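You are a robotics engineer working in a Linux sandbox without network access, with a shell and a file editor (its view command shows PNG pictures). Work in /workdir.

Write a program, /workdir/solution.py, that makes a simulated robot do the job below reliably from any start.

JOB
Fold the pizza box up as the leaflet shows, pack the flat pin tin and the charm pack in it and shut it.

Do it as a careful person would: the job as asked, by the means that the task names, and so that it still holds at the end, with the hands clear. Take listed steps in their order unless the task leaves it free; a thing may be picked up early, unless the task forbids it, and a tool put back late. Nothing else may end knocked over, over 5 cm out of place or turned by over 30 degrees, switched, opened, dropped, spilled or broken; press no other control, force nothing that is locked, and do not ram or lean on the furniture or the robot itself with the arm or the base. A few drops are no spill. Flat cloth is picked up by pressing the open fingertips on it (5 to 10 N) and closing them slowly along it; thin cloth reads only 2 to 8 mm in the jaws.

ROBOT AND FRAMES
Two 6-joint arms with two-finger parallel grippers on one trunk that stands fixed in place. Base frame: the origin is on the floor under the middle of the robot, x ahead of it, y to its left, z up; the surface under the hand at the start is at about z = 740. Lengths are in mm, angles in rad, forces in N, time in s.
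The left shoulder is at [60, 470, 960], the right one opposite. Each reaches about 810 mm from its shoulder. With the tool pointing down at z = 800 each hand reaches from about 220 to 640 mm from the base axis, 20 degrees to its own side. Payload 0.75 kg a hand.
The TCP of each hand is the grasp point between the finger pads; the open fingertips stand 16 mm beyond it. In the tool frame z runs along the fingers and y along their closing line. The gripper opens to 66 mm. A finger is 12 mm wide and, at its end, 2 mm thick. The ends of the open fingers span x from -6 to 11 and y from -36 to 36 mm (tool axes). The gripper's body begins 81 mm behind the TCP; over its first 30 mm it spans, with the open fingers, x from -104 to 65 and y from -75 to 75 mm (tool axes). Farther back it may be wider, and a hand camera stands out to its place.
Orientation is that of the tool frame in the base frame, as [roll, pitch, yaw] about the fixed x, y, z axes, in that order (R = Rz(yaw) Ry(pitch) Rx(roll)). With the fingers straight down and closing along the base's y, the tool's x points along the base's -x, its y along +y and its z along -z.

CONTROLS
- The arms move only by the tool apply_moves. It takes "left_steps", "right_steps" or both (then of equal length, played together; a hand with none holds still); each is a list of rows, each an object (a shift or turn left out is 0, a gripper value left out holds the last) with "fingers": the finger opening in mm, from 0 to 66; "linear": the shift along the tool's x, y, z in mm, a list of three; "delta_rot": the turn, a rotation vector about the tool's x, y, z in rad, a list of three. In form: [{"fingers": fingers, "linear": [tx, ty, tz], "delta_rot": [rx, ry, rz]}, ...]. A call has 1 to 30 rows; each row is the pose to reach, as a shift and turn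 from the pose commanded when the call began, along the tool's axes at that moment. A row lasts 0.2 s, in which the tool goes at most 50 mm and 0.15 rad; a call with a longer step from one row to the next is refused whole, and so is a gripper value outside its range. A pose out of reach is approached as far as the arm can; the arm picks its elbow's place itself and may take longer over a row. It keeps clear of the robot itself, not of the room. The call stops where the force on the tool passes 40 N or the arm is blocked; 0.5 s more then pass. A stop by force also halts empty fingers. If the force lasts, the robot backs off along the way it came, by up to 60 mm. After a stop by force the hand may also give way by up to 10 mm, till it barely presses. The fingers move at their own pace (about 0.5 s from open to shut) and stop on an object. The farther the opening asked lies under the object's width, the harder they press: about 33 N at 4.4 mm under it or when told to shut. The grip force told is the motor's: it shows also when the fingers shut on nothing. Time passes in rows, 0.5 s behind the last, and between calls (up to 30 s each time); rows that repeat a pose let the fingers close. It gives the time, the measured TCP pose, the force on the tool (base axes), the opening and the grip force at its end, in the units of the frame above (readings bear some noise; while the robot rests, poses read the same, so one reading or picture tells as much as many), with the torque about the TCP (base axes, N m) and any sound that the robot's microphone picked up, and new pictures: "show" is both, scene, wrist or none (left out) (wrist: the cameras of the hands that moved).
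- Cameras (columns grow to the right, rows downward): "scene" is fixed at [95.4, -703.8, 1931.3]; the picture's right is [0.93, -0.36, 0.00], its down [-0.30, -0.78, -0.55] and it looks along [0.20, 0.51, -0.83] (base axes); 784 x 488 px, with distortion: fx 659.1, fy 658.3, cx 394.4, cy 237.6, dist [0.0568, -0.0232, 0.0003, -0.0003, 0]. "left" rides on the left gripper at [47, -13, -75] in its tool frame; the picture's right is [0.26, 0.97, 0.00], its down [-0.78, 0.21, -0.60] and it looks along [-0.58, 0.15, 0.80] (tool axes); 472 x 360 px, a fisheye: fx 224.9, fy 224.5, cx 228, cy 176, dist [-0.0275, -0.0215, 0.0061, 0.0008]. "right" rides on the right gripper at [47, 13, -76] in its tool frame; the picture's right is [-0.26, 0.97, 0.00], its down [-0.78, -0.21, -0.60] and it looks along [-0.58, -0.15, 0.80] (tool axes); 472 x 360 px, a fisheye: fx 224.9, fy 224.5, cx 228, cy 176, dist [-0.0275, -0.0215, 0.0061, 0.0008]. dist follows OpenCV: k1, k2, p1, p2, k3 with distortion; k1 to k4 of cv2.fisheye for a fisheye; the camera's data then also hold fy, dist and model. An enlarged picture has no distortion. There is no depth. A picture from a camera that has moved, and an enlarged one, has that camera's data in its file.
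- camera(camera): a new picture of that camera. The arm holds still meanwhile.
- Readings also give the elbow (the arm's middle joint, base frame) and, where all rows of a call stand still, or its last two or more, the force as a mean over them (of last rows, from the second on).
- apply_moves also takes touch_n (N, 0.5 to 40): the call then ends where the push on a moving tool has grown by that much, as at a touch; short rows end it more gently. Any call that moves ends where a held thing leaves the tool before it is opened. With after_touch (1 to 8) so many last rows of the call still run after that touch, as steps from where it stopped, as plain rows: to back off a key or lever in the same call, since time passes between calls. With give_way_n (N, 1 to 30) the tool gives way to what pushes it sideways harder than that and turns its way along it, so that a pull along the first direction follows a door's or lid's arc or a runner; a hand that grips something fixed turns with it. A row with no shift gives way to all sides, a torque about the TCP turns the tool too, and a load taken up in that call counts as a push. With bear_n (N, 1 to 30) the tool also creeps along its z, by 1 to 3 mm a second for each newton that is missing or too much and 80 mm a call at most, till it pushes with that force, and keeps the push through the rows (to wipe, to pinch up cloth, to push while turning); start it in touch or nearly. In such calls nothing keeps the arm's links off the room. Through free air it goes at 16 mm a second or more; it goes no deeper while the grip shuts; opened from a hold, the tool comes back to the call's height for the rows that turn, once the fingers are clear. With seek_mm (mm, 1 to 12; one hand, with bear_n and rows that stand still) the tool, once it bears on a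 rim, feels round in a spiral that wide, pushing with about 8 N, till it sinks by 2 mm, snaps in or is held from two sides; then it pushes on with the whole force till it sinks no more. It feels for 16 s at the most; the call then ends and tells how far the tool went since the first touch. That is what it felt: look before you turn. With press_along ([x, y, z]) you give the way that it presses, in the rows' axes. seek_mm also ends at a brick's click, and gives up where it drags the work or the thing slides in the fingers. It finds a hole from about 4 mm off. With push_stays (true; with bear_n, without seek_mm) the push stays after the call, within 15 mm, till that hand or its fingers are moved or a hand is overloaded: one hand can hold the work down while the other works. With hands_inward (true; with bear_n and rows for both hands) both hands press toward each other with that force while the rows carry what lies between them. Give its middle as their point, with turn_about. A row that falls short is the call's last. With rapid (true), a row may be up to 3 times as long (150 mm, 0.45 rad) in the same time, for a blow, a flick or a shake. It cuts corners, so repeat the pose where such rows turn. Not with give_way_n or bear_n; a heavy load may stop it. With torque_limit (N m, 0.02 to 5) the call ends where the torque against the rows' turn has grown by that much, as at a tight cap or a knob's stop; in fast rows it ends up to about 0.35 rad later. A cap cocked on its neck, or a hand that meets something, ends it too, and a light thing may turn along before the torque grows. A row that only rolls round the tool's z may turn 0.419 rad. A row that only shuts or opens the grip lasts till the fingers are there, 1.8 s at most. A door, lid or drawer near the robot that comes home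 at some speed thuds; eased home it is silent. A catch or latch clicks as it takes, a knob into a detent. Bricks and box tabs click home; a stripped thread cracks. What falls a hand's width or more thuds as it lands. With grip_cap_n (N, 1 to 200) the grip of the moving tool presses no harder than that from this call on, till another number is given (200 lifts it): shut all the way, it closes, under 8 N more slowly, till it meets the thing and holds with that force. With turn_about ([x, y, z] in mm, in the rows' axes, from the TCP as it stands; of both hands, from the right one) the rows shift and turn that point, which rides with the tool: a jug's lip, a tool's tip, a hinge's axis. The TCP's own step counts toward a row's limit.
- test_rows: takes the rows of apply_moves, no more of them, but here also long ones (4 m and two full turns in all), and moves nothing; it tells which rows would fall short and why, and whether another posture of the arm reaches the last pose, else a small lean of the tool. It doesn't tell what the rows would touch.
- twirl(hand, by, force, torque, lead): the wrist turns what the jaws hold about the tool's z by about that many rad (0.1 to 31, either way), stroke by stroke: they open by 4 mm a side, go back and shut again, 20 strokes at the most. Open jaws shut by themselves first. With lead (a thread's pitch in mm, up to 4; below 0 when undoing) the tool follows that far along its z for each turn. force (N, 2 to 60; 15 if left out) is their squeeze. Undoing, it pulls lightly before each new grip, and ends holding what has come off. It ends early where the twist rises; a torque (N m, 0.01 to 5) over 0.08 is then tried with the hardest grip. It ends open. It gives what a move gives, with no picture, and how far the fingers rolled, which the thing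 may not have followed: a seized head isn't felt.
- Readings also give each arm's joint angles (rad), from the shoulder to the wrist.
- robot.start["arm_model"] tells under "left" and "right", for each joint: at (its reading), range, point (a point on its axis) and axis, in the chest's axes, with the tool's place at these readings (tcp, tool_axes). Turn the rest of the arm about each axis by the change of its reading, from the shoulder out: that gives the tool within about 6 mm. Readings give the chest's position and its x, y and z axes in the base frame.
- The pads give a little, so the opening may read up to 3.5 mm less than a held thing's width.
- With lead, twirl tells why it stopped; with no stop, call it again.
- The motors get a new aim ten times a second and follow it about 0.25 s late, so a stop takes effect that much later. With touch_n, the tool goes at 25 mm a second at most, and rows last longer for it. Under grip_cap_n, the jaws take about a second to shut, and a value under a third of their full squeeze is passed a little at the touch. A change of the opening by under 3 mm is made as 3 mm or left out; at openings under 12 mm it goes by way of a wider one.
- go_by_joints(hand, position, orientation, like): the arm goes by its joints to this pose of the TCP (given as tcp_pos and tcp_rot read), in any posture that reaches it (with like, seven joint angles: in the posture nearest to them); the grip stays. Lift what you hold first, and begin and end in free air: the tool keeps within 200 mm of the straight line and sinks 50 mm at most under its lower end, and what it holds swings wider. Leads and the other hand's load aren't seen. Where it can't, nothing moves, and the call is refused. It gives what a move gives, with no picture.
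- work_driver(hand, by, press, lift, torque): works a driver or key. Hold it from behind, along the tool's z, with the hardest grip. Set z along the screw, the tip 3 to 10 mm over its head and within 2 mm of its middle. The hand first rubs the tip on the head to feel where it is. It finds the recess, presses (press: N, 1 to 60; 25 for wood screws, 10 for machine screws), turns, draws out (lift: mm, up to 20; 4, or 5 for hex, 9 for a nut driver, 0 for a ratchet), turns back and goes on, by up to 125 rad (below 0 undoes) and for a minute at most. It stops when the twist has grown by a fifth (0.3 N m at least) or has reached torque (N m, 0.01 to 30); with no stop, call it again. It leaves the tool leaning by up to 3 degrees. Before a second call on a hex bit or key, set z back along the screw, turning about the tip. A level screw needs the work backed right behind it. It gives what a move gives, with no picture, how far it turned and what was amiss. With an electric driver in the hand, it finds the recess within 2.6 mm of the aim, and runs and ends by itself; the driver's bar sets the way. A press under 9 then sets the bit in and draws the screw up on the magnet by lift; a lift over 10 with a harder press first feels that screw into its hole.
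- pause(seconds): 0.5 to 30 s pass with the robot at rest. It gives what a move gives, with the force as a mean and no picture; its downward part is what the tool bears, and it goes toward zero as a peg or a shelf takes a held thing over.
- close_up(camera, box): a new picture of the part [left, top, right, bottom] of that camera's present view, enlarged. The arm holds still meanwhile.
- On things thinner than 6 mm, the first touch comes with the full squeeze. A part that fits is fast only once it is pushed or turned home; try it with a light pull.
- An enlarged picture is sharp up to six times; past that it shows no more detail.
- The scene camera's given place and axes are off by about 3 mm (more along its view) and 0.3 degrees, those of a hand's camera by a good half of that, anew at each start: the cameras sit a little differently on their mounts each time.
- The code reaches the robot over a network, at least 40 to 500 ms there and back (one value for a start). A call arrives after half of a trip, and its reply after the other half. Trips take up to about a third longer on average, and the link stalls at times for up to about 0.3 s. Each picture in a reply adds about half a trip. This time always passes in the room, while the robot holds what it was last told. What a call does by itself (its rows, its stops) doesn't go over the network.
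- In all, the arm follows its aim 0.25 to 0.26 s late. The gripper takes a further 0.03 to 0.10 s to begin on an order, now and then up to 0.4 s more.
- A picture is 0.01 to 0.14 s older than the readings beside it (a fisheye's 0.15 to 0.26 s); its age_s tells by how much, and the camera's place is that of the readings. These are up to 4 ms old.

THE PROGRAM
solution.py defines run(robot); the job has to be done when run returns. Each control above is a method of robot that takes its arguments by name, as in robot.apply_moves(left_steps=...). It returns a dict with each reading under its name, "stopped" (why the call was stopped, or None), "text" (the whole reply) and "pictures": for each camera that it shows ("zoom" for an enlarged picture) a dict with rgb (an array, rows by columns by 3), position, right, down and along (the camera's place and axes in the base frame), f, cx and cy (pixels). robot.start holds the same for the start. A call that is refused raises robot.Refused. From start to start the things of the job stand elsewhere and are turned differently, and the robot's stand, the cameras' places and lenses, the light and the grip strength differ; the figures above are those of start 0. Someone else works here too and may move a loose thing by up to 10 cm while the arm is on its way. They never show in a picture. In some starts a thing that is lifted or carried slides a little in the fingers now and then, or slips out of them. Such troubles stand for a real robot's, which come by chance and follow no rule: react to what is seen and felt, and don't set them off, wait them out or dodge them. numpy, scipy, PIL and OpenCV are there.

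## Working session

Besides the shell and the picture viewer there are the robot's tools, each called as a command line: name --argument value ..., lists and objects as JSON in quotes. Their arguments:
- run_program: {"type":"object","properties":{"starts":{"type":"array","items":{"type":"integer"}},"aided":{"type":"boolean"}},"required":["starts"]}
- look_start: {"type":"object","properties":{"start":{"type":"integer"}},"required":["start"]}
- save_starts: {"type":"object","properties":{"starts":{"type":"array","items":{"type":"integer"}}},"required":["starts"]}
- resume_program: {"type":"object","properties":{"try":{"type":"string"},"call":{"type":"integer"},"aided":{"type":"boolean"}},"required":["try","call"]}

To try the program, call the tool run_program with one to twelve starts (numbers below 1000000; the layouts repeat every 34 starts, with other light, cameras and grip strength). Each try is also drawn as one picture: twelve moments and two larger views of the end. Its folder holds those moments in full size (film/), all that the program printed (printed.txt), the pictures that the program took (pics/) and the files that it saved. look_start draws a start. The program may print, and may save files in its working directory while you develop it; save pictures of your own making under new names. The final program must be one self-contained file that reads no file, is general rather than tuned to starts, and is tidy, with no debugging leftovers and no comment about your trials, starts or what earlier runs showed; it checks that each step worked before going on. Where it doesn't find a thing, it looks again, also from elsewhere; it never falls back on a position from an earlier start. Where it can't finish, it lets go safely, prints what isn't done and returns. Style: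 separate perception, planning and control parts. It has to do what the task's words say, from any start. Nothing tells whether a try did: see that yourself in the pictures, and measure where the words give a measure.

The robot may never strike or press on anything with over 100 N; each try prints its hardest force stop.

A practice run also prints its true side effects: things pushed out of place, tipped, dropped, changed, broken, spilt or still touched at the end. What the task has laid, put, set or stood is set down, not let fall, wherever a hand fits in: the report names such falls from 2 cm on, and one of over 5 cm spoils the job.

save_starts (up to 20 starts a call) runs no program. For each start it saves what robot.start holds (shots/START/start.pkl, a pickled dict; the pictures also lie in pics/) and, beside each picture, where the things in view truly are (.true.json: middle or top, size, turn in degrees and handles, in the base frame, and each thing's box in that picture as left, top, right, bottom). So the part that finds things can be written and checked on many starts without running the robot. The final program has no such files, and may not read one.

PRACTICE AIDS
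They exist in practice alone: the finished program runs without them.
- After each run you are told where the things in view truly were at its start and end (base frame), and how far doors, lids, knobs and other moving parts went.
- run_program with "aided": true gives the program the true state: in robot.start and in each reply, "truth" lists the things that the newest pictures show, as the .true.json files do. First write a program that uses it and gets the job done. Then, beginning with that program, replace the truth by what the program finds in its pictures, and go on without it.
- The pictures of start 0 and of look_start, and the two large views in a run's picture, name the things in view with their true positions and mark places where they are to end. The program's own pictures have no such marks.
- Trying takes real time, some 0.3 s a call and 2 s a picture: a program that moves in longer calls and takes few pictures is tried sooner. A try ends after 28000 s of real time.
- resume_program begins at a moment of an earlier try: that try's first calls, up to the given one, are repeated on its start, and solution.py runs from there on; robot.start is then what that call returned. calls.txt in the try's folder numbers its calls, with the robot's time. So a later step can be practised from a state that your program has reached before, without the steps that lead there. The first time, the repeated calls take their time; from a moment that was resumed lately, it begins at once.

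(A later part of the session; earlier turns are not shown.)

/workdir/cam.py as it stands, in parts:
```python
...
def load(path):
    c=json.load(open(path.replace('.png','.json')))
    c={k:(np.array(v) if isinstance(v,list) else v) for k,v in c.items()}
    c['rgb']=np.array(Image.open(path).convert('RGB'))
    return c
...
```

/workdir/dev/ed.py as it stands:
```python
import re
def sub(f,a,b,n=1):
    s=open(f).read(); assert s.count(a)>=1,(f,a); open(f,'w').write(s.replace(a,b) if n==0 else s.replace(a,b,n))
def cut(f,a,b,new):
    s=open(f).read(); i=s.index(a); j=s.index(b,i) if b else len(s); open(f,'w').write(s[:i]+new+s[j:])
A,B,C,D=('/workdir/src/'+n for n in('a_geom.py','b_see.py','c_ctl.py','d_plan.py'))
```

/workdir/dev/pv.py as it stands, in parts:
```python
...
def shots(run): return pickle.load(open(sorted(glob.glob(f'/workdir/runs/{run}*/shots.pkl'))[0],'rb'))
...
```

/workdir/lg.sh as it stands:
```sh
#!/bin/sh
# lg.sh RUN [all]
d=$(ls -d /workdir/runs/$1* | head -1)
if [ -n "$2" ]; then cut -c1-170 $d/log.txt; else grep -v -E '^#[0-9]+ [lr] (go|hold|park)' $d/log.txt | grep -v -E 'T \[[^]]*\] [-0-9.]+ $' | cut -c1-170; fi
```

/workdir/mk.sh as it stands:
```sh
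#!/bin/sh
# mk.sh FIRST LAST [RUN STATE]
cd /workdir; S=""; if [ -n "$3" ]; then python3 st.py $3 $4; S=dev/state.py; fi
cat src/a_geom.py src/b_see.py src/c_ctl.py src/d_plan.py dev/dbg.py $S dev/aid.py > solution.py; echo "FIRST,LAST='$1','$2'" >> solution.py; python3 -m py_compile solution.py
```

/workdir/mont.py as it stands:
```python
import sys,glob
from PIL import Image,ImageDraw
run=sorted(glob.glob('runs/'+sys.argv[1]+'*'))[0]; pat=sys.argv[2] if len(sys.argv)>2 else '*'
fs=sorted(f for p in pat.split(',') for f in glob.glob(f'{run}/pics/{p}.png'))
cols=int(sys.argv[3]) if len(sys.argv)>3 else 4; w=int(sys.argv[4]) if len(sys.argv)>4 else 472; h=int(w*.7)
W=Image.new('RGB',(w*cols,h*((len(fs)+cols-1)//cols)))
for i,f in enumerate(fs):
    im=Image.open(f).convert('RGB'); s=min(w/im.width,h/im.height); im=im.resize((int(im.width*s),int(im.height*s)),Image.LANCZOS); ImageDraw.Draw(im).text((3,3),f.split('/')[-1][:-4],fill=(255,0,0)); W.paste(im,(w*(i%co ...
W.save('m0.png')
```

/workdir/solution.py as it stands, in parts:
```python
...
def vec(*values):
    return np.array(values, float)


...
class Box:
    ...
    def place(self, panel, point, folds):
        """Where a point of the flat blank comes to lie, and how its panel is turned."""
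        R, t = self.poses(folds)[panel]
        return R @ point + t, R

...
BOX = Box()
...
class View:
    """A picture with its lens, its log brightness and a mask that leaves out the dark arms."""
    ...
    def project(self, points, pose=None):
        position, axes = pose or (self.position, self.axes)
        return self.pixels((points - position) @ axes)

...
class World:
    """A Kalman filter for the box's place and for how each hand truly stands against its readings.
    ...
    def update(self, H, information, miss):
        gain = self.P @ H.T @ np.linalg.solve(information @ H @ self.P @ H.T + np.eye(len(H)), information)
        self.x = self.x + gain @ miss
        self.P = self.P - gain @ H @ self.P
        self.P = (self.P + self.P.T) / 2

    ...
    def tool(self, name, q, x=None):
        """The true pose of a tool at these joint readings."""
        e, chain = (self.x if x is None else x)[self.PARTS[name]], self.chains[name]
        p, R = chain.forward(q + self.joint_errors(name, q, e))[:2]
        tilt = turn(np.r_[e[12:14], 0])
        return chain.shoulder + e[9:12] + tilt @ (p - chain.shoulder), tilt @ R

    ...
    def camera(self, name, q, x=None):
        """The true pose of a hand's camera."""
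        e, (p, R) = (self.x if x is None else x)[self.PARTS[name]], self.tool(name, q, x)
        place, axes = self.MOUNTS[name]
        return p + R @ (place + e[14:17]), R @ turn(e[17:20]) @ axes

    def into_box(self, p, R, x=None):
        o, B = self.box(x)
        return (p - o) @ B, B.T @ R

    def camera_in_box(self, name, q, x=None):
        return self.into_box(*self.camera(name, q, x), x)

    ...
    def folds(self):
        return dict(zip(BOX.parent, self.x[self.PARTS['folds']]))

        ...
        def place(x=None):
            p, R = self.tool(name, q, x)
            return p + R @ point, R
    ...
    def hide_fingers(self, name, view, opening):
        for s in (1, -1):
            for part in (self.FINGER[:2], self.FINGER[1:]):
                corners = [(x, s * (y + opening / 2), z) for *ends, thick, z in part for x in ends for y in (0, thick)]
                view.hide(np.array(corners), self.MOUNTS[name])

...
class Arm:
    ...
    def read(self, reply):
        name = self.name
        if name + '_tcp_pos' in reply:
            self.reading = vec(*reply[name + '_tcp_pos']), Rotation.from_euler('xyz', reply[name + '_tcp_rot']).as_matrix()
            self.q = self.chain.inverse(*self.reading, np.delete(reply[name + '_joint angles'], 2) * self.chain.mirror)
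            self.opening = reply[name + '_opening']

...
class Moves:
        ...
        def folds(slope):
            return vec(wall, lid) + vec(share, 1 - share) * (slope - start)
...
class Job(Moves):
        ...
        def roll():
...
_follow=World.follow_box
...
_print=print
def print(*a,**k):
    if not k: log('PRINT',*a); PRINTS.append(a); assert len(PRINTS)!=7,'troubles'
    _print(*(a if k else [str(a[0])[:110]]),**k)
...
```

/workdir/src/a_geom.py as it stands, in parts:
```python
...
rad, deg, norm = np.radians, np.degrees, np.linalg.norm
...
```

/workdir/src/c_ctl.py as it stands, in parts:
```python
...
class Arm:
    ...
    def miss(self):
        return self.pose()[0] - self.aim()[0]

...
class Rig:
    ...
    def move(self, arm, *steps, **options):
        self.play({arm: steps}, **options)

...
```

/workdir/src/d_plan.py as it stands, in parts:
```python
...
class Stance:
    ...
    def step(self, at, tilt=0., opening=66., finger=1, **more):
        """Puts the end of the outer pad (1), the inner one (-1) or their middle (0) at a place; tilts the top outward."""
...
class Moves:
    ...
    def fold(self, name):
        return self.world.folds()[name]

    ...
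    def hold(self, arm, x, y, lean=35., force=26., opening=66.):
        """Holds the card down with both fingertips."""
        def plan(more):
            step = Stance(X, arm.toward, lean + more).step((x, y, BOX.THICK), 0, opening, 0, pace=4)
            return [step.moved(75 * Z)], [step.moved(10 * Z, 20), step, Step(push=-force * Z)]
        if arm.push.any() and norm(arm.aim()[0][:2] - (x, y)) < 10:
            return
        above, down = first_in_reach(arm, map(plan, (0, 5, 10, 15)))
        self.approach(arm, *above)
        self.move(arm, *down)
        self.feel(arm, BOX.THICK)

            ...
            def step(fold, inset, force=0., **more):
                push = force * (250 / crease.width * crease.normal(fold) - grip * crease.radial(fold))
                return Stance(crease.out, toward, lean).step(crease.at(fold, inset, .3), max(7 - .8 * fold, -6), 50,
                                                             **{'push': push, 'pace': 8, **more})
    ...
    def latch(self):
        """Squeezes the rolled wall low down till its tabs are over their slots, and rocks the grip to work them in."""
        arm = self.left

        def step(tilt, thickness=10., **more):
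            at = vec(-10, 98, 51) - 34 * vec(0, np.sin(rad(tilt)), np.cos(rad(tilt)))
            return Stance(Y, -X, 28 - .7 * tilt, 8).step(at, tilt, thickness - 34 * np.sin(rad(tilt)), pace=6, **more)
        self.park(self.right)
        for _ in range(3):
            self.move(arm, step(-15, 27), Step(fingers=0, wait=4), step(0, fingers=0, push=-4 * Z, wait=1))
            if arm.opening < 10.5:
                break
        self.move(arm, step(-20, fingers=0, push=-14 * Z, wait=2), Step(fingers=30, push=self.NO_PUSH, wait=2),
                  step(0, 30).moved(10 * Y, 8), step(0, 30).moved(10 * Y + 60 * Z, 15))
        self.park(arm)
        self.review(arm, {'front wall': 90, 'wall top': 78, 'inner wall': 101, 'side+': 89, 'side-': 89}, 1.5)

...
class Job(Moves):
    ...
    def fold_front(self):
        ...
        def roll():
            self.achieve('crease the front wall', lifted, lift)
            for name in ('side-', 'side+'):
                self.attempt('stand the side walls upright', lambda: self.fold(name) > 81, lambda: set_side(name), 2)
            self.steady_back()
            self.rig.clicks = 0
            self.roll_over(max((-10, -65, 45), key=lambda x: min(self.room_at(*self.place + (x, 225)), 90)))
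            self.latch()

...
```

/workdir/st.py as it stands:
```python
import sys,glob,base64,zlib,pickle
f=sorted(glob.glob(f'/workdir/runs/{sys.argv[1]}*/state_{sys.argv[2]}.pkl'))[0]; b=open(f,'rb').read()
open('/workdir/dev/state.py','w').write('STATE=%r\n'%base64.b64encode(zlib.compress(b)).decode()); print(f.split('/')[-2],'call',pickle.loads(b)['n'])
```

```bash
cd /workdir && for s in 18 30 4; do echo "## $s"; ./lg.sh 095_start$s all | sed -n '/===== fold_front/,/===== fold_lid/p' | grep -v ' go \| hold \| release' | cut -c1-200 | head -32; done
```

```text
## 18
===== fold_front
  #145 S32 lift r n188 q0.86 T [ 395. -117.] 0.6 E [-0.7  1.3 -0.4] 
  #153 S34 tip_base r n260 q0.75 T [ 396. -117.] 0.6 E [-1.1  0.6 -0.5] 
#154 r tip_base [-99. -55.  26.] err [3.1 1.2 0.9] F [6. 2. 4.] o 2.1
#155 r tip_base [-99. -54.  34.] err [2.6 0.2 1.9] F [1. 1. 6.] o 1.8
#156 r tip_base [-99. -54. 104.] err [ 1.8 -0.4 -0. ] F [-1.  1. -9.] o 35.9
  #159 S35 lift l n264 q0.79 h0.57 T [ 393. -119.] -0.2 E [-1.  -0.  -0.4] side-=81(+1) front wall=8(+1)
  #167 S37 sweep l n199 q0.90 T [ 394. -118.] -0.2 E [-0.8  0.2 -0.7] 
#168 l sweep [92. 60. 39.] err [-2.6 -3.7  1.7] F [ 21. -15.  -7.] o 66.0
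#169 l sweep [111.  60. 103.] err [ 0.7 -1.1  4. ] F [-1.  0. -6.] o 66.0
  #172 S38 sweep l n292 q0.71 h0.80 T [ 393. -118.] 0.0 E [-0.5  1.5 -0.2] side+=84(+0)
  #175 S39 roll_over l n141 q0.75 T [ 393. -117.] 0.0 E [-0.6 -0.7 -0.1] 
#177 l roll_over [-10.  92.  93.] err [ 1.6  0.6 -0.2] F [-7. 11.  5.] o 24.6
#178 l roll_over [-10.  78.  50.] err [1.7 2.4 0.3] F [-7. 14. 23.] o 41.4
  !#179 stopped in row 18 (left hand): the force on the tool passed its limit  |  row 18 (left hand): the force on the tool passed its limit at 40 N (the readings are fro
#179 l roll_over [-5. 68. 45.] err [0. 0. 0.] F [  6. -13.   3.] o 37.3
PRINT Trying again to fold the front wall and latch it: stopped in row 18 (left hand): the force on the tool passed its limit at 40 N (the readings are from after the sto
#180 l back_out [-5. 68. 45.] err [-0.  -0.1 -0.4] F [-4.  6.  4.] o 45.3
#183 r back_out [  2. -64.   3.] err [0.4 0.4 0.2] F [-8. -7.  6.] o 28.1
  #187 S40 take_stock l n342 q0.77 h0.76 ALT T [ 392. -118.] -0.1 E [ 0.2  1.8 -0.5] front wall=49(-1) wall top=53(-9) inner wall=5(+35)
  #189 S41 take_stock r n541 q0.74 h0.74 ALT T [ 392. -118.] -0.1 E [ 0.2  0.2 -0.2] wall top=53(-7) inner wall=5(+6)
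  #196 S43 sweep l n328 q0.77 T [ 393. -117.] -0.1 E [-1.1  0.4 -0.4] wall top=53(-6) inner wall=5(+7)
#197 l sweep [-92.  60.  39.] err [ 1.5 -0.  -0.3] F [-11.   9.   4.] o 66.0
#198 l sweep [-111.   60.  103.] err [ 0.7 -0.8  2.4] F [-0.  1. -6.] o 66.0
  #201 S44 sweep l n341 q0.73 h0.82 T [ 393. -117.] -0.1 E [-0.7  0.8 -0.3] wall top=53(-5) inner wall=5(+6)
  #204 S45 roll_over l n110 q0.80 T [ 393. -117.] -0.1 E [-0.8  0.2 -0.3] inner wall=5(+6)
#205 l roll_over [-10.  59.  68.] err [ 3.5 -1.5  1.8] F [-6. 11.  5.] o 65.5
#206 l roll_over [-10.  79.  47.] err [-1.9 -3.   2.7] F [-11.  14.  23.] o 40.9
#207 l roll_over [-10.  73.  19.] err [-0.5 -3.8  2.4] F [ 1. -2.  8.] o 28.5
#209 l latch [-10.  98.  17.] err [-1.8 -2.4 -1.3] F [  8. -18.  -3.] o 8.3
#211 l latch [-10. 108.  77.] err [ 0.9 -1.9  2.3] F [-0.  0. -6.] o 30.1
  #214 S46 latch l n415 q0.74 h0.82 T [ 391. -116.] 0.3 E [ 0.2  0.2 -0.6] side-=89(-0) side+=89(-0) front ear-=90(-7) front wall=90(-0) wall top=77(+1) inner wall=102(-1
## 30
===== fold_front
  #148 S32 lift r n189 q0.87 T [ 410. -105.] -2.4 E [-0.  -0.1 -0.3] 
  #156 S34 tip_base r n262 q0.76 T [ 410. -105.] -2.5 E [-0.7 -0.9 -0.2] 
#157 r tip_base [-99. -55.  26.] err [2.6 1.8 0.5] F [6. 3. 3.] o 2.0
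#158 r tip_base [-99. -54.  34.] err [ 2.1  0.7 -0.4] F [ 0. -1.  7.] o 1.9
#159 r tip_base [-99. -54. 104.] err [ 2.3 -1.5 -0.5] F [-2. -1. -8.] o 35.9
  #162 S35 lift l n276 q0.78 h0.50 T [ 406. -106.] -3.1 E [ 0.3 -1.4 -0.1] side-=84(-0) front wall=8(+1)
  #165 S36 lift l n405 q0.80 h0.73 T [ 406. -106.] -3.1 E [-0.1 -1.2  0.1] 
  #173 S38 sweep l n234 q0.74 T [ 406. -106.] -3.1 E [-0.2  0.2 -0.2] 
#174 l sweep [92. 60. 39.] err [-3.8 -3.6  0.6] F [15. -9. -7.] o 66.0
#175 l sweep [111.  60. 103.] err [ 1.4 -2.   5.3] F [-2.  0. -6.] o 66.0
  #178 S39 sweep l n351 q0.75 h0.91 T [ 404. -105.] -2.1 E [-0.6 -1.1  0.1] side+=85(+0)
  #181 S40 roll_over l n255 q0.69 T [ 404. -105.] -2.1 E [-0.4 -2.2  0.1] 
#183 l roll_over [-10.  92.  93.] err [ 3.3 -0.2  0.9] F [-8. 10.  4.] o 23.6
#184 l roll_over [-10.  78.  50.] err [ 0.7  0.8 -1.4] F [-8. 14. 22.] o 41.5
#185 l roll_over [-10.  73.  19.] err [ 3.9 -4.3 20.9] F [-4.  5. 24.] o 33.7
PRINT Trying again to fold the front wall and latch it: the strip did not roll over
#186 l back_out [-10.  73.  19.] err [ 0.1 -5.1  6.3] F [-2.  2.  7.] o 41.5
#188 r back_out [  1. -65.   3.] err [0.7 2.8 0.2] F [-9. -4.  3.] o 27.9
  #191 S41 take_stock l n404 q0.74 h0.83 ALT T [ 404. -106.] -2.4 E [0.5 0.7 0. ] front wall=50(-5) wall top=56(-15) inner wall=16(+22)
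  #193 S42 take_stock r n548 q0.74 h0.68 T [ 404. -106.] -2.4 E [ 0.4  0.7 -0.1] front wall=50(-5) wall top=56(-15) inner wall=16(+21)
  #200 S44 roll_over l n183 q0.71 T [ 405. -105.] -2.5 E [ 0.7 -5.3  0.1] front wall=50(-5) wall top=56(-23) inner wall=16(+28)
#201 l roll_over [-10.  57.  59.] err [ 3.2 -0.6  2. ] F [-7. 14.  5.] o 65.8
  !#202 stopped in row 19 (left hand): the held thing left the tool; the comma | stopped in row 19 (left hand): the held thing left the tool; the commanded pose is now th
#203 l roll_over [-10.  82.  41.] err [ 0.   0.4 -2.7] F [-5.  9. 10.] o 23.5
#204 l roll_over [-10.  72.  19.] err [ 1.6 -0.7  0.3] F [-6. 14.  6.] o 29.6
#207 l latch [-10.  98.  17.] err [-0.8 -2.2 -1. ] F [  9. -20.  -5.] o 8.3
  !#208  | heard: click, click
#209 l latch [-10. 108.  77.] err [1.3 0.3 2.6] F [-0.  2. -8.] o 30.3
  #213 S45 latch l n418 q0.76 h0.82 T [ 402. -109.] -3.1 E [ 0.8 -1.1  0. ] side-=89(+0) side+=89(+0) front ear-=90(-5) front wall=90(-1) wall top=79(-1) inner wall=100(+
  #216 S46 press_wall l n300 q0.76 T [ 402. -108.] -3.1 E [-0.8 -0.5 -0.1] 
#217 l press_wall [ 0. 78. 52.] err [ 1.3 -2.3 -2.5] F [-10.   9.  25.] o 0.0
## 4
===== fold_front
  #148 S32 lift r n189 q0.88 T [ 413. -105.] -0.1 E [-0.5  2.1 -0.2] 
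  #156 S34 tip_base r n261 q0.71 T [ 414. -105.] 0.0 E [-0.9  0.5 -0. ] 
#157 r tip_base [-99. -55.  26.] err [ 2.1 -1.2 -0.8] F [0. 0. 0.] o 2.1
#158 r tip_base [-99. -54.  34.] err [ 2.4 -1.7 -0.3] F [3. 1. 2.] o 1.9
#159 r tip_base [-99. -54. 104.] err [ 2.5 -0.1  0.6] F [-1.  0. -7.] o 35.9
  #162 S35 lift l n269 q0.78 h0.52 T [ 412. -106.] -0.5 E [-1.1 -0.1 -0.1] side-=82(+1) front wall=8(+1)
  #170 S37 sweep l n267 q0.75 T [ 413. -105.] -0.6 E [-2.5  1.1 -0.3] 
#171 l sweep [92. 60. 39.] err [-2.5 -2.9  1.2] F [ 22. -15.  -8.] o 65.9
#172 l sweep [111.  60. 103.] err [ 0.9 -1.3  4.6] F [-1.  1. -8.] o 65.9
  #175 S38 sweep l n342 q0.74 h0.86 T [ 411. -104.] 0.4 E [-2.   0.1  0. ] side+=87(+0)
  #178 S39 roll_over l n220 q0.73 T [ 411. -104.] 0.3 E [-2.2 -1.6  0.1] 
#180 l roll_over [-10.  92.  93.] err [2.2 0.9 0.9] F [-8. 13.  4.] o 23.2
#181 l roll_over [-10.  78.  50.] err [ 0.2  0.1 -2.9] F [-7. 10. 19.] o 42.2
#182 l roll_over [-10.  73.  19.] err [ 2.8 -4.2 11.3] F [ 2. -0. 12.] o 30.2
#184 l latch [-10.  98.  17.] err [-0.6 -2.3  1.3] F [  8. -20.  -4.] o 8.4
#186 l latch [-10. 108.  77.] err [ 1.6 -1.9  3.9] F [-1.  1. -7.] o 30.6
  #189 S40 latch l n413 q0.71 h0.77 T [ 411. -104.] 1.2 E [-0.6 -0.2 -0.2] side-=90(-0) side+=90(-1) front ear-=90(-7) front wall=90(-1) wall top=78(-0) inner wall=101(+0
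  #192 S41 press_wall l n299 q0.73 T [ 411. -104.] 1.1 E [-2.1  1.2 -0.4] 
  !#193  | heard: click, click
#193 l press_wall [-0. 78. 53.] err [ 1.  -1.7 -3.2] F [-7.  7. 21.] o 0.0
#194 l press_wall [ -0.  78. 123.] err [-0.6 -2.5  3.3] F [-2.  0. -7.] o 0.0
  #196 S42 press_wall l n325 q0.73 h0.99 T [ 411. -103.] 1.2 E [-1.6  0.8 -0.2] front ear-=90(-6) wall top=94(-4) inner wall=85(+5)
== state fold_front at call 196 clock 367.0
===== fold_lid_rim
```

```bash
cd /workdir && cat > dev/peek.py <<'E'
def run(robot):
    T={}
    for c in ('scene','left','right'):
        r=robot.camera(camera=c); T.update({x['name'].replace('pizza box ',''):x for x in r['truth']})
    print({k:v['now'] for k,v in T.items() if 'now' in v},file=open('log.txt','w'))
E
cp dev/peek.py solution.py
```

```text
(no output)
```

resume_program --try "095_start30" --call 185 --aided true

```text
start 30: the program ran to its end; ended at 336 s after 3 calls; force stops 0; side effects: swap box is still touched; swap box inner is still touched; picture: runs/099_start30/film.png
truly, at the start (base frame, mm): pizza box middle [390.0, 10.0, 741.0], turned 180.0 degrees; flat pin tin middle [351.0, 332.0, 756.0], turned -80.0 degrees; pizza box inside top [390.0, 8.0, 743.0], turned 180.0 degrees; charm pack middle [442.0, 355.0, 756.0], turned -71.0 degrees; notions board middle [397.0, 344.0, 744.0], turned -76.0 degrees; pizza box right side middle [274.0, 10.0, 741.0], turned to 0.0 degrees (shut 90.0, open 0.0); pizza box back wall middle [390.0, -112.0, 741.0], turned to -0.0 degrees (shut 90.0, open 0.0); pizza box right back ear middle [274.0, -111.0, 741.0], turned to 0.0 degrees (shut 90.0, open 0.0); pizza box left side middle [506.0, 10.0, 741.0], turned to 0.0 degrees (shut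 90.0, open 0.0); pizza box front wall middle [390.0, 131.0, 741.0], turned to -0.0 degrees (shut 90.0, open 0.0); pizza box left back ear middle [506.0, -111.0, 741.0], turned to 0.0 degrees (shut 90.0, open 0.0); pizza box right front ear middle [274.0, 132.0, 741.0], turned to -0.0 degrees (shut 90.0, open 0.0); pizza box wall top middle [390.0, 159.0, 741.0], turned to -0.0 degrees (shut 90.0, open 0.0); pizza box inner wall middle [390.0, 186.0, 741.0], turned to 0.0 degrees (shut 90.0, open 0.0); pizza box lid middle [390.0, -228.0, 741.0], turned to 0.0 degrees (shut 90.0, open 0.0); pizza box right lid wing middle [284.0, -231.0, 741.0], turned to 0.0 degrees (shut 90.0, open 0.0)
truly, at the end (base frame, mm): pizza box middle [405.0, -106.0, 741.0], turned 178.0 degrees; flat pin tin middle [351.0, 332.0, 756.0], turned -80.0 degrees; pizza box inside top [405.0, -107.0, 743.0], turned 178.0 degrees; charm pack middle [442.0, 355.0, 756.0], turned -71.0 degrees; pizza box wall top middle [409.0, -13.0, 790.0], turned to 98.2 degrees (shut 90.0, open 0.0); pizza box inner wall middle [408.0, -32.0, 772.0], turned to 39.1 degrees (shut 90.0, open 0.0); pizza box front wall middle [409.0, -9.0, 766.0], turned to 90.4 degrees (shut 90.0, open 0.0); pizza box right front ear middle [347.0, -11.0, 766.0], turned to 91.8 degrees (shut 90.0, open 0.0); pizza box back wall middle [400.0, -227.0, 742.0], turned to 0.7 degrees (shut 90.0, open 0.0); pizza box right back ear middle [337.0, -198.0, 766.0], turned to 85.7 degrees (shut 90.0, open 0.0); pizza box left back ear middle [465.0, -204.0, 766.0], turned to 84.2 degrees (shut 90.0, open 0.0); pizza box left front ear middle [471.0, -16.0, 766.0], turned to 92.1 degrees (shut 90.0, open 0.0); pizza box right side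 middle [314.0, -102.0, 766.0], turned to 90.3 degrees (shut 90.0, open 0.0); pizza box left side middle [496.0, -109.0, 766.0], turned to 90.3 degrees (shut 90.0, open 0.0); pizza box lid middle [395.0, -343.0, 742.0], turned to -0.8 degrees (shut 90.0, open 0.0); pizza box right lid wing middle [289.0, -341.0, 742.0], turned to 1.4 degrees (shut 90.0, open 0.0)
truly, parts that move: pizza box right side turns from 90 (shut) to 0 (open) degrees: 0 at the start, -0.4 to 147 on the way, 90.3 at the end; pizza box back wall turns from 90 (shut) to 0 (open) degrees: -0 at the start, -0.4 to 14.9 on the way, 0.7 at the end; pizza box right back ear turns from 90 (shut) to 0 (open) degrees: 0 at the start, -23.6 to 162.8 on the way, 85.7 at the end; pizza box left side turns from 90 (shut) to 0 (open) degrees: 0 at the start, 0 to 147.5 on the way, 90.3 at the end; pizza box front wall turns from 90 (shut) to 0 (open) degrees: -0 at the start, -0 to 90.4 on the way, 90.4 at the end; pizza box left back ear turns from 90 (shut) to 0 (open) degrees: 0 at the start, -24.3 to 160.1 on the way, 84.2 at the end; pizza box right front ear turns from 90 (shut) to 0 (open) degrees: -0 at the start, -23.4 to 163.2 on the way, 91.8 at the end; pizza box wall top turns from 90 (shut) to 0 (open) degrees: -0 at the start, -0.1 to 98.2 on the way, 98.2 at the end
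```

```bash
cd /workdir && cat runs/099*/log.txt; ls runs/099*/pics | grep png | tr '\n' ' '; python3 mont.py 099 '*_left,*_right' 2 800
```

```text
{'wall top': 98.1, 'inner wall': 36.2, 'front wall': 90.4, 'back wall': 0.7, 'right front ear': 91.9, 'right back ear': 85.7, 'left back ear': 84.2, 'left front ear': 92.1, 'right side': 90.3, 'left side': 90.3, 'lid': -0.8, 'right lid wing': 1.4, 'left lid wing': 1.3}
219_scene.png 220_left.png 221_right.png 
```

View /workdir/m0.png

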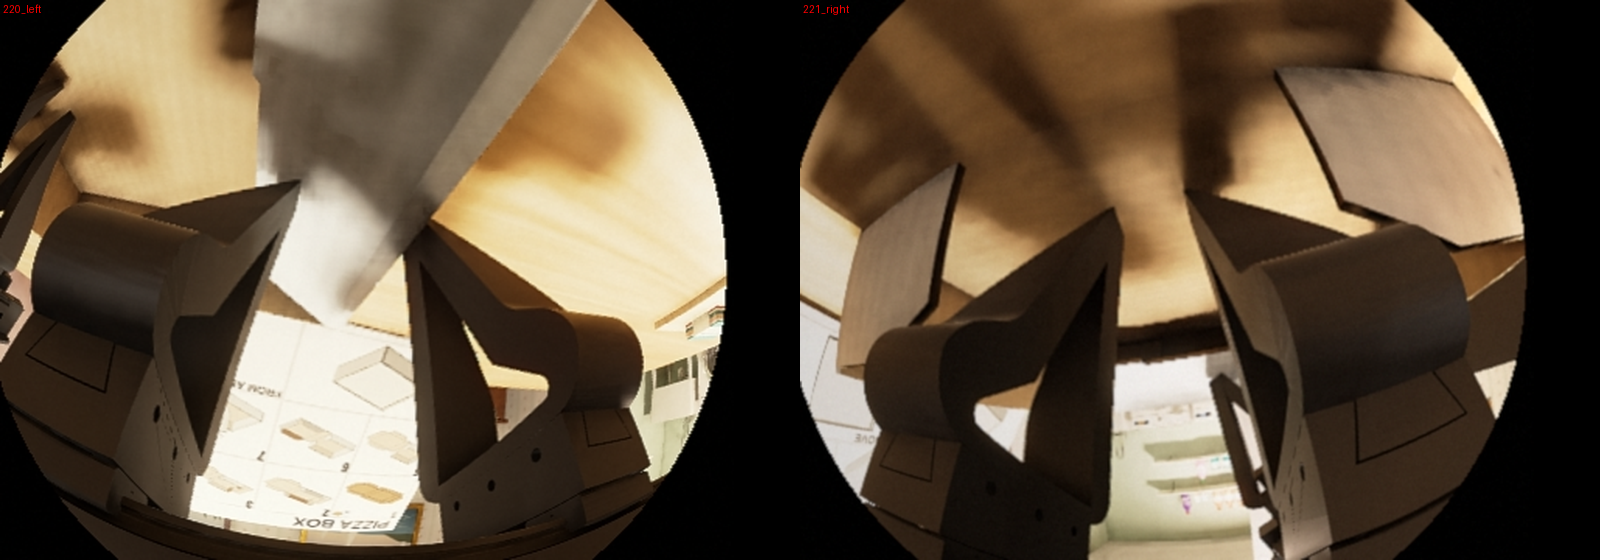

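```bash
cd /workdir && ./mk.sh calibrate finish && cat > /tmp/t.py <<'E'
import os,json,pickle; os.chdir('/tmp'); exec(open('/workdir/solution.py').read())
S=pickle.load(open('/workdir/runs/095_start30/shots.pkl','rb')); M=pickle.load(open('/workdir/runs/095_start30/moves.pkl','rb'))
m=[m for m in M if m['n']==185][0]; s=S[40]
w=World(); w.x,w.P=s['x'].copy(),s['P'].copy(); p=dict(s['pic']); p['rgb']=cv2.imdecode(np.frombuffer(p['png'],np.uint8),1); v=View(p); w.hide_fingers('left',v,s['opening']); _follow(w,'left',s['q'],v)
P,R=w.into_box(*w.tool('left',m['q']))
for k in (1,-1): _print(P+R@vec(8,k*33.7/2,15.6))
p['rgb']=cv2.imread('/workdir/runs/099_start30/pics/220_left.png')[...,::-1]; v=View(p); pose=w.camera_in_box('left',m['q'])
F=w.folds(); F.update({'front wall':90.4,'wall top':98,'inner wall':36,'side-':90,'side+':90,'front ear-':92,'front ear+':92})
im=cv2.resize(np.ascontiguousarray(v.rgb[...,::-1]),None,fx=2.5,fy=2.5)
for n,c in (('front wall',(0,0,255)),('wall top',(0,255,0)),('inner wall',(255,0,0))):
    o=BOX.outline[n]
    for a,b in zip(o,np.roll(o,-1,0)):
        for t in np.linspace(a,b,40):
            u=v.project(BOX.place(n,vec(*t,0),F)[0],pose); cv2.circle(im,tuple(np.int32(u*2.5+.75)),1,c,-1)
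cv2.imwrite('/workdir/m0.png',im)
E
python3 /tmp/t.py
```

```text
[-6.2 99.8 39.4]
[-6.1 66.1 40. ]
```

View /workdir/m0.png

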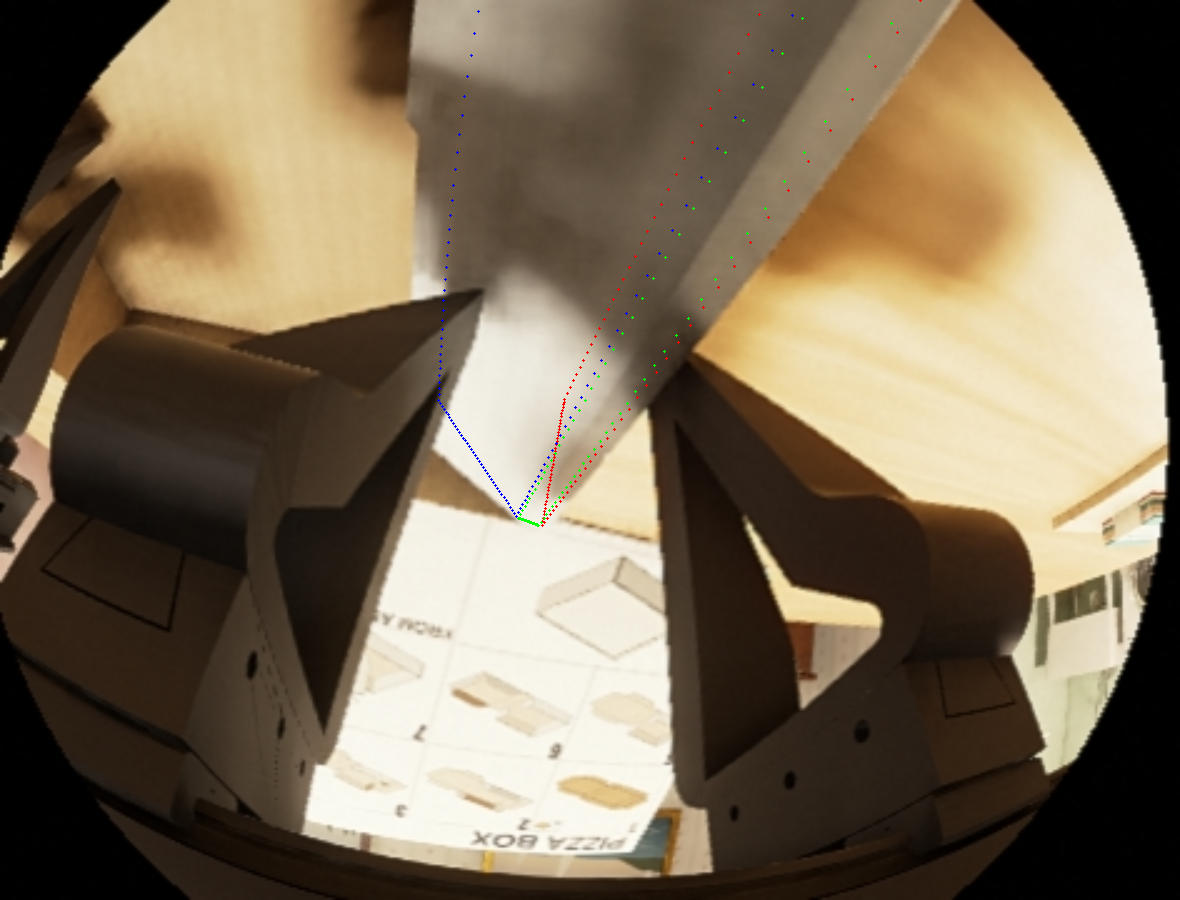

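```bash
cd /workdir && python3 - <<'E'
exec(open('dev/ed.py').read())
sub(D,"        self.move(arm, *down)\n        if norm(arm.miss()) > 15:","        self.move(arm, *down, grip_cap_n=9)\n        if norm(arm.miss()) > 15:")
sub(D,"step(0, fingers=0, push=-4 * Z, wait=1))","step(0, fingers=0, push=-4 * Z, wait=1), grip_cap_n=200)")
sub(D,"self.fold(name) > 81, lambda: set_side","self.fold(name) > 83, lambda: set_side")
E
./mk.sh fold_front fold_front 095_start30 fold_ears
```

```text
095_start30 call 145
```

resume_program --try "095_start30" --call 145 --aided true

```text
start 30: the program ran to its end; ended at 516 s after 134 calls; force stops 0; side effects: none; picture: runs/100_start30/film.png
truly, at the start (base frame, mm): pizza box middle [390.0, 10.0, 741.0], turned 180.0 degrees; flat pin tin middle [351.0, 332.0, 756.0], turned -80.0 degrees; pizza box inside top [390.0, 8.0, 743.0], turned 180.0 degrees; charm pack middle [442.0, 355.0, 756.0], turned -71.0 degrees; notions board middle [397.0, 344.0, 744.0], turned -76.0 degrees; pizza box right side middle [274.0, 10.0, 741.0], turned to 0.0 degrees (shut 90.0, open 0.0); pizza box back wall middle [390.0, -112.0, 741.0], turned to -0.0 degrees (shut 90.0, open 0.0); pizza box right back ear middle [274.0, -111.0, 741.0], turned to 0.0 degrees (shut 90.0, open 0.0); pizza box left side middle [506.0, 10.0, 741.0], turned to 0.0 degrees (shut 90.0, open 0.0); pizza box front wall middle [390.0, 131.0, 741.0], turned to -0.0 degrees (shut 90.0, open 0.0); pizza box left back ear middle [506.0, -111.0, 741.0], turned to 0.0 degrees (shut 90.0, open 0.0); pizza box right front ear middle [274.0, 132.0, 741.0], turned to -0.0 degrees (shut 90.0, open 0.0); pizza box wall top middle [390.0,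 159.0, 741.0], turned to -0.0 degrees (shut 90.0, open 0.0); pizza box inner wall middle [390.0, 186.0, 741.0], turned to 0.0 degrees (shut 90.0, open 0.0); pizza box lid middle [390.0, -228.0, 741.0], turned to 0.0 degrees (shut 90.0, open 0.0); pizza box right lid wing middle [284.0, -231.0, 741.0], turned to 0.0 degrees (shut 90.0, open 0.0)
truly, at the end (base frame, mm): pizza box middle [384.0, 19.0, 741.0], turned 131.0 degrees; flat pin tin middle [351.0, 332.0, 756.0], turned -80.0 degrees; pizza box inside top [383.0, 18.0, 743.0], turned 131.0 degrees; charm pack middle [442.0, 355.0, 756.0], turned -71.0 degrees; pizza box inner wall middle [464.0, 90.0, 798.0], turned to 64.9 degrees (shut 90.0, open 0.0); pizza box wall top middle [480.0, 103.0, 783.0], turned to 34.8 degrees (shut 90.0, open 0.0); pizza box right front ear middle [413.0, 131.0, 769.0], turned to 86.3 degrees (shut 90.0, open 0.0); pizza box front wall middle [468.0, 93.0, 761.0], turned to 51.6 degrees (shut 90.0, open 0.0); pizza box left front ear middle [497.0, 33.0, 768.0], turned to 88.1 degrees (shut 90.0, open 0.0); pizza box right side middle [322.0, 90.0, 766.0], turned to 84.4 degrees (shut 90.0, open 0.0); pizza box left side middle [446.0, -51.0, 766.0], turned to 85.4 degrees (shut 90.0, open 0.0); notions board middle [397.0, 344.0, 744.0], turned -76.0 degrees; pizza box right back ear middle [269.0, 6.0, 769.0], turned to 85.1 degrees (shut 90.0, open 0.0); pizza box left back ear middle [356.0, -94.0, 768.0], turned to 83.5 degrees (shut 90.0, open 0.0); pizza box back wall middle [293.0, -61.0, 742.0], turned to 0.5 degrees (shut 90.0, open 0.0); pizza box left lid wing middle [274.0, -219.0, 742.0], turned to 1.1 degrees (shut 90.0, open 0.0)
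truly, parts that move: pizza box right side turns from 90 (shut) to 0 (open) degrees: 0 at the start, -0.4 to 147 on the way, 84.4 at the end; pizza box back wall turns from 90 (shut) to 0 (open) degrees: -0 at the start, -0.4 to 14.9 on the way, 0.5 at the end; pizza box right back ear turns from 90 (shut) to 0 (open) degrees: 0 at the start, -23.6 to 162.8 on the way, 85.1 at the end; pizza box left side turns from 90 (shut) to 0 (open) degrees: 0 at the start, 0 to 147.5 on the way, 85.4 at the end; pizza box front wall turns from 90 (shut) to 0 (open) degrees: -0 at the start, -0 to 90.5 on the way, 51.6 at the end; pizza box left back ear turns from 90 (shut) to 0 (open) degrees: 0 at the start, -24.3 to 160.1 on the way, 83.5 at the end; pizza box right front ear turns from 90 (shut) to 0 (open) degrees: -0 at the start, -23.4 to 163.2 on the way, 86.3 at the end; pizza box wall top turns from 90 (shut) to 0 (open) degrees: -0 at the start, -0.1 to 96.1 on the way, 34.8 at the end
Trying again to fold the front wall and latch it: the strip did not roll over
Trying again to fold the front wall and latch it: the box does not look as it should
w
    assert BAD[0]<6,'lost'
           ^^^^^^^^
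AssertionError: lost
```

```bash
cd /workdir && ./lg.sh 100 all | grep -v ' go \| hold \| release\|tip_base' | cut -c1-200 | head -32
```

```text
===== fold_front
  #148 S0 lift r n190 q0.89 T [ 410. -105.] -2.4 E [-0.3 -0.4 -0.3] side-=73(+1) side+=78(+1) front ear-=86(-1) front ear+=89(-1) back ear-=86(+1) back ear+=84(+0)
  #162 S3 lift l n277 q0.79 h0.68 T [ 406. -106.] -2.9 E [ 0.4 -1.4 -0. ] side-=84(-1) front wall=8(+1)
  #170 S5 sweep l n220 q0.80 T [ 406. -106.] -2.9 E [-0.7 -0.1 -0.2] 
#171 l sweep [92. 60. 39.] err [-2.8 -3.4  1.2] F [ 20. -13.  -7.] o 66.0
#172 l sweep [111.  60. 103.] err [-2.4 -3.5  1.2] F [-2.  1. -6.] o 66.0
  #175 S6 sweep l n352 q0.74 h0.89 T [ 404. -105.] -2.1 E [-0.1 -1.   0.1] side+=85(+0)
  #178 S7 roll_over l n262 q0.71 T [ 405. -105.] -2.0 E [-0.1 -2.3  0.1] 
#180 l roll_over [-10.  93.  93.] err [2.2 2.  0.8] F [-9. 13.  4.] o 22.8
#181 l roll_over [-10.  78.  50.] err [ 2.   2.5 -0.2] F [-8. 15. 23.] o 41.3
#182 l roll_over [-10.  72.  19.] err [ 4.6 -3.2 20.3] F [-5.  9. 22.] o 33.3
PRINT Trying again to fold the front wall and latch it: the strip did not roll over
#183 l back_out [-10.  73.  19.] err [ 0.7 -3.9  4.8] F [-2.  2.  6.] o 41.1
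#185 r back_out [  0. -65.   3.] err [1.2 2.8 0.2] F [-1. -1.  3.] o 27.9
  #188 S8 take_stock l n369 q0.70 h0.70 ALT T [ 405. -106.] -2.6 E [ 0.9  0.2 -0.4] front wall=48(-3) wall top=55(-9) inner wall=19(-8)
  #190 S9 take_stock r n527 q0.75 h0.77 T [ 405. -106.] -2.6 E [ 0.9  0.7 -0.2] wall top=55(-7) inner wall=19(-7)
  #197 S11 roll_over l n148 q0.73 T [ 406. -105.] -2.4 E [-1.1 -2.2 -0.3] wall top=55(-5) inner wall=19(-6)
#198 l roll_over [-10.  58.  67.] err [ 1.2  1.4 -0.3] F [-8. 11.  5.] o 64.4
#199 l roll_over [-10.  79.  47.] err [ -4.4  13.9 -27.5] F [-6. 12.  7.] o 39.3
#200 l roll_over [-10.  72.  19.] err [-2.  -0.3 -0. ] F [-8. 14. 10.] o 30.8
  !#201 stopped in row 11 (left hand): the held thing left the tool; the comma | stopped in row 11 (left hand): the held thing left the tool; the commanded pose is now th
#204 l latch [-10.  98.  17.] err [  0.7 -13.4  17.4] F [  5. -18.   5.] o 2.4
#206 l latch [-10. 108.  77.] err [ 1.4  1.9 -0.6] F [-0.  0. -7.] o 29.6
  #210 S12 latch l n456 q0.30 h0.53 T [ 377. -132.] -13.6 E [28.5 24.6 10.9] front wall=46(+44) wall top=34(+44) inner wall=20(+82)
  #213 S13 latch l n398 q0.74 h0.83 ALT T [ 377. -132.] -13.6 E [4.8 0.2 0. ] wall top=34(+12) inner wall=20(-9)
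  #217 S14 drag r n330 q0.69 T [ 377. -132.] -13.8 E [ 0.6 -0.2 -0.1] wall top=34(+10) inner wall=20(-8)
#218 r drag [  0. -62.   3.] err [0.8 0.1 0.4] F [-0. -2. 12.] o 65.8
#219 r drag [ 35. -28. 113.] err [ 3.5 -2.   0.7] F [-2. -1. -7.] o 66.0
  #221 S15 drag r n342 q0.76 T [ 407. -116.] -12.0 E [ 1.7 -0.4  0.4] wall top=33(+10) inner wall=20(-7)
  #224 S16 drag r n341 q0.74 T [ 407. -116.] -12.0 E [0.7 1.4 0.3] wall top=33(+8) inner wall=20(-6)
#225 r drag [  0. -62.   3.] err [-1.8 -0.7  0. ] F [-4. -3. 13.] o 65.6
#226 r drag [  8. -53. 113.] err [-0.8 -1.8 -0.9] F [-2. -2. -8.] o 66.0
```

```bash
cd /workdir && ./lg.sh 100 all | grep -v ' go \| release\|tip_base' | cut -c1-200 | sed -n '/#226/,$p' | head -42; grep -h "S[0-9]* drag" runs/09[45]*/log.txt | cut -c1-90 | head -40
```

```text
#226 r drag [  8. -53. 113.] err [-0.8 -1.8 -0.9] F [-2. -2. -8.] o 66.0
  #228 S17 drag r n365 q0.79 T [ 413. -108.] -10.0 E [-0.5  1.9  0.5] wall top=33(+8) inner wall=20(-5)
  #231 S18 drag r n338 q0.72 T [ 413. -108.] -10.3 E [-0.3  1.9  0.7] wall top=33(+7)
#232 r drag [ -0. -62.   3.] err [-1.4 -0.2  0.3] F [-3. -3. 11.] o 66.0
#233 r drag [  2. -63. 113.] err [-0.3 -0.7 -0.7] F [-1. -2. -8.] o 66.0
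  #235 S19 drag r n361 q0.75 T [ 415. -112.] -9.6 E [-1.8  2.8  0.8] wall top=33(+7)
  #238 S20 hold r n195 q0.82 T [ 415. -112.] -9.6 E [-0.9  3.   0.9] wall top=33(+7)
#239 r hold [ -0. -66.   3.] err [ 2.  -0.6 -0.5] F [-11.  -9.  31.] o 20.1
  #242 S21 roll_over l n168 q0.85 T [ 415. -111.] -9.9 E [-1.5  1.8  1.2] 
#243 l roll_over [-10.  61.  73.] err [4.  1.1 1.3] F [-7. 10.  6.] o 64.3
#244 l roll_over [-10.  79.  46.] err [-1.2 -3.1  2.7] F [-7. 10. 19.] o 39.3
  !#245 stopped in row 17 (left hand): the held thing left the tool; the comma | stopped in row 17 (left hand): the held thing left the tool; the commanded pose is now th
#246 l roll_over [-10.  72.  19.] err [ 1.1 -2.6  4.3] F [-5.  8. 10.] o 28.7
#249 l latch [-10.  98.  17.] err [-1.2 -2.  -1.1] F [  7. -16.  -4.] o 8.2
#251 l latch [-10. 108.  77.] err [1.3 0.8 0.2] F [-1.  0. -8.] o 30.4
  #255 S22 latch l n422 q0.14 h0.14 T [384.  19.] -48.8 E [  29.9 -128.7   40.1] side-=84(+5) front wall=52(+38) wall top=35(+43) inner wall=65(+36)
  #258 S23 latch l n415 q0.16 h0.20 T [384.  19.] -48.8 E [  29.9 -128.7   40.1] side-=84(+5) front wall=52(+38) wall top=35(+43) inner wall=65(+36)
  #261 S24 latch l n332 q0.12 h0.21 T [384.  19.] -48.9 E [  29.9 -128.7   40.1] side-=84(+5) front wall=52(+38) wall top=35(+43) inner wall=65(+36)
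PRINT Trying again to fold the front wall and latch it: the box does not look as it should
#262 l back_out [ 35. 270. 175.] err [0.1 1.9 0. ] F [-17.  11.  -3.] o 66.0
#264 r back_out [ -26. -271.  153.] err [-1.   0.1  1.2] F [-2. -1. -8.] o 66.0
  #266 S25 take_stock l n406 q0.16 h0.19 T [384.  19.] -48.8 E [  29.9 -128.7   40.1] side-=84(+5) front wall=52(+38) wall top=35(+43) inner wall=65(+36)
  #268 S26 take_stock r n503 q0.17 h0.33 T [384.  19.] -48.8 E [  29.9 -128.7   40.1] side-=84(+5) front wall=52(+38) wall top=35(+43) inner wall=65(+36)
  #279 S30 take_stock l n336 q0.56 h0.71 T [384.  19.] -48.8 E [16.6 27.6  1.4] front wall=52(+25) wall top=35(+43) inner wall=65(+36)
Traceback (most recent call last):
  File "solution.py", line 1398, in attempt
    action()
    ~~~~~~^^
  File "solution.py", line 1540, in <lambda>
    lambda: press() if latched() else roll(), 6)
                                      ~~~~^^
  File "solution.py", line 1530, in roll
    self.latch()
    ~~~~~~~~~~^^
  File "solution.py", line 1216, in latch
    self.review(arm, {'front wall': 90, 'wall top': 78, 'inner wall': 101, 'side+': 89, 'side-': 89}, 1.5)
    ~~~~~~~~~~~^^^^^^^^^^^^^^^^^^^^^^^^^^^^^^^^^^^^^^^^^^^^^^^^^^^^^^^^^^^^^^^^^^^^^^^^^^^^^^^^^^^^^^^^^^^
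  File "solution.py", line 975, in review
    raise Stopped('the box does not look as it should')
<run_path>.Stopped: the box does not look as it should

During handling of the above exception, another exception occurred:
  #33 S8 drag r n278 q0.70 T [390. -91.] 0.0 E [ 1.2  1.2 -0. ] 
  #37 S9 drag r n310 q0.74 T [ 400. -101.] -0.4 E [1.7 0.1 0.2] 
  #209 S45 drag r n276 q0.77 T [ 393. -105.] -1.6 E [ 0.9  1.1 -0.7] 
  #213 S46 drag r n295 q0.73 T [405. -49.] -0.9 E [ 1.3  0.9 -0.6] 
  #343 S72 drag r n242 q0.25 T [459. 238.] 4.3 E [ -23.6 -263.4   -6.8] back wall=8(+17) l
  #371 S83 drag r n242 q0.21 T [459. 238.] 4.3 E [ 132.6 -637.9    0.7] back wall=13(-14) 
  #30 S7 drag r n288 q0.73 T [390. -91.] 0.0 E [ 0.4  1.  -0.3] 
  #34 S8 drag r n309 q0.73 T [ 405. -101.] -0.1 E [ 1.1  1.4 -0. ] 
  #194 S42 drag r n280 q0.45 T [400. -96.] 0.4 E [ 1.7  0.9 -0.5] 
  #198 S43 drag r n304 q0.72 T [407. -48.] 1.0 E [ 0.1  2.3 -0.6] 
  #30 S7 drag r n280 q0.61 T [390. -91.] 0.0 E [ 1.   2.1 -0.4] 
  #34 S8 drag r n308 q0.65 T [ 402. -105.] 0.3 E [ 1.6  1.  -0.2] 
  #195 S42 drag r n278 q0.76 T [ 400. -100.] 1.5 E [ 1.   0.2 -0.9] 
  #199 S43 drag r n303 q0.76 T [405. -50.] 1.9 E [ 1.3  1.  -0.7] 
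  #33 S8 drag r n283 q0.65 T [390. -91.] 0.0 E [-0.1 -0.5  0. ] 
  #37 S9 drag r n310 q0.69 T [ 404. -101.] -0.1 E [-0.  -0.6  0. ] 
  #203 S44 drag r n280 q0.63 T [ 403. -107.] -0.9 E [ 0.1  1.8 -0.2] 
  #207 S45 drag r n295 q0.70 T [407. -50.] -0.2 E [-0.8  2.  -0.1] 
  #262 S55 drag r n275 q0.69 T [403. -52.] -3.1 E [ 0.2  2.9 -0.3] 
  #266 S56 drag r n288 q0.71 T [406. -47.] -2.4 E [-0.4  2.4 -0.1] 
  #33 S8 drag r n282 q0.68 T [390. -91.] 0.0 E [ 1.1  1.3 -0. ] 
  #37 S9 drag r n310 q0.76 T [ 400. -101.] -0.5 E [ 2.2  0.6 -0. ] 
  #189 S41 drag r n289 q0.68 T [388. -97.] -1.7 E [ 1.   0.5 -0.9] front ear-=90(-6)
  #193 S42 drag r n295 q0.75 T [ 404. -107.] -1.6 E [ 1.2  1.  -0.3] front ear-=90(-6)
  #205 S45 drag r n273 q0.73 T [ 404. -107.] -1.3 E [ 0.6  0.9 -0.7] 
  #209 S46 drag r n301 q0.78 T [404. -52.] 0.0 E [ 1.   1.5 -0.4] 
  #246 S52 drag r n283 q0.75 T [405. -54.] -0.1 E [ 1.3  1.9 -0.5] 
  #250 S53 drag r n304 q0.74 T [402. -46.] 0.1 E [ 1.5  1.9 -0.4] 
  #33 S8 drag r n280 q0.63 T [ 390. -141.] 0.0 E [ 1.1 -2.  -0.2] 
  #37 S9 drag r n302 q0.74 T [ 395. -114.] 0.7 E [ 1.4 -1.9 -0.3] 
  #225 S49 drag r n269 q0.77 T [ 391. -116.] 0.5 E [-0.7  0.7 -0.5] 
  #229 S50 drag r n262 q0.74 T [399. -54.] 1.1 E [-0.2  1.1 -0.2] 
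  #257 S55 drag r n266 q0.66 T [399. -54.] 1.2 E [-0.2  0.7 -0.3] 
  #261 S56 drag r n281 q0.77 T [398. -48.] 0.9 E [ 0.3  1.1 -0.4] 
  #30 S7 drag r n277 q0.69 T [490. -41.] 0.0 E [ 0.4 -0.  -0.1] 
  #34 S8 drag r n309 q0.74 T [418. -98.] -1.9 E [-1.2  1.  -0. ] 
  #38 S9 drag r n279 q0.72 T [418. -98.] -1.9 E [-1.2  0.6 -0. ] 
  #42 S10 drag r n299 q0.64 T [ 409. -103.] -1.6 E [-1.1  0.   0. ] 
  #94 S21 drag r n266 q0.58 T [ 401. -105.] -5.8 E [-1.   1.1 -0.3] 
  #98 S22 drag r n283 q0.66 T [ 413. -108.] -5.2 E [-2.2  1.3  0.1] 
```

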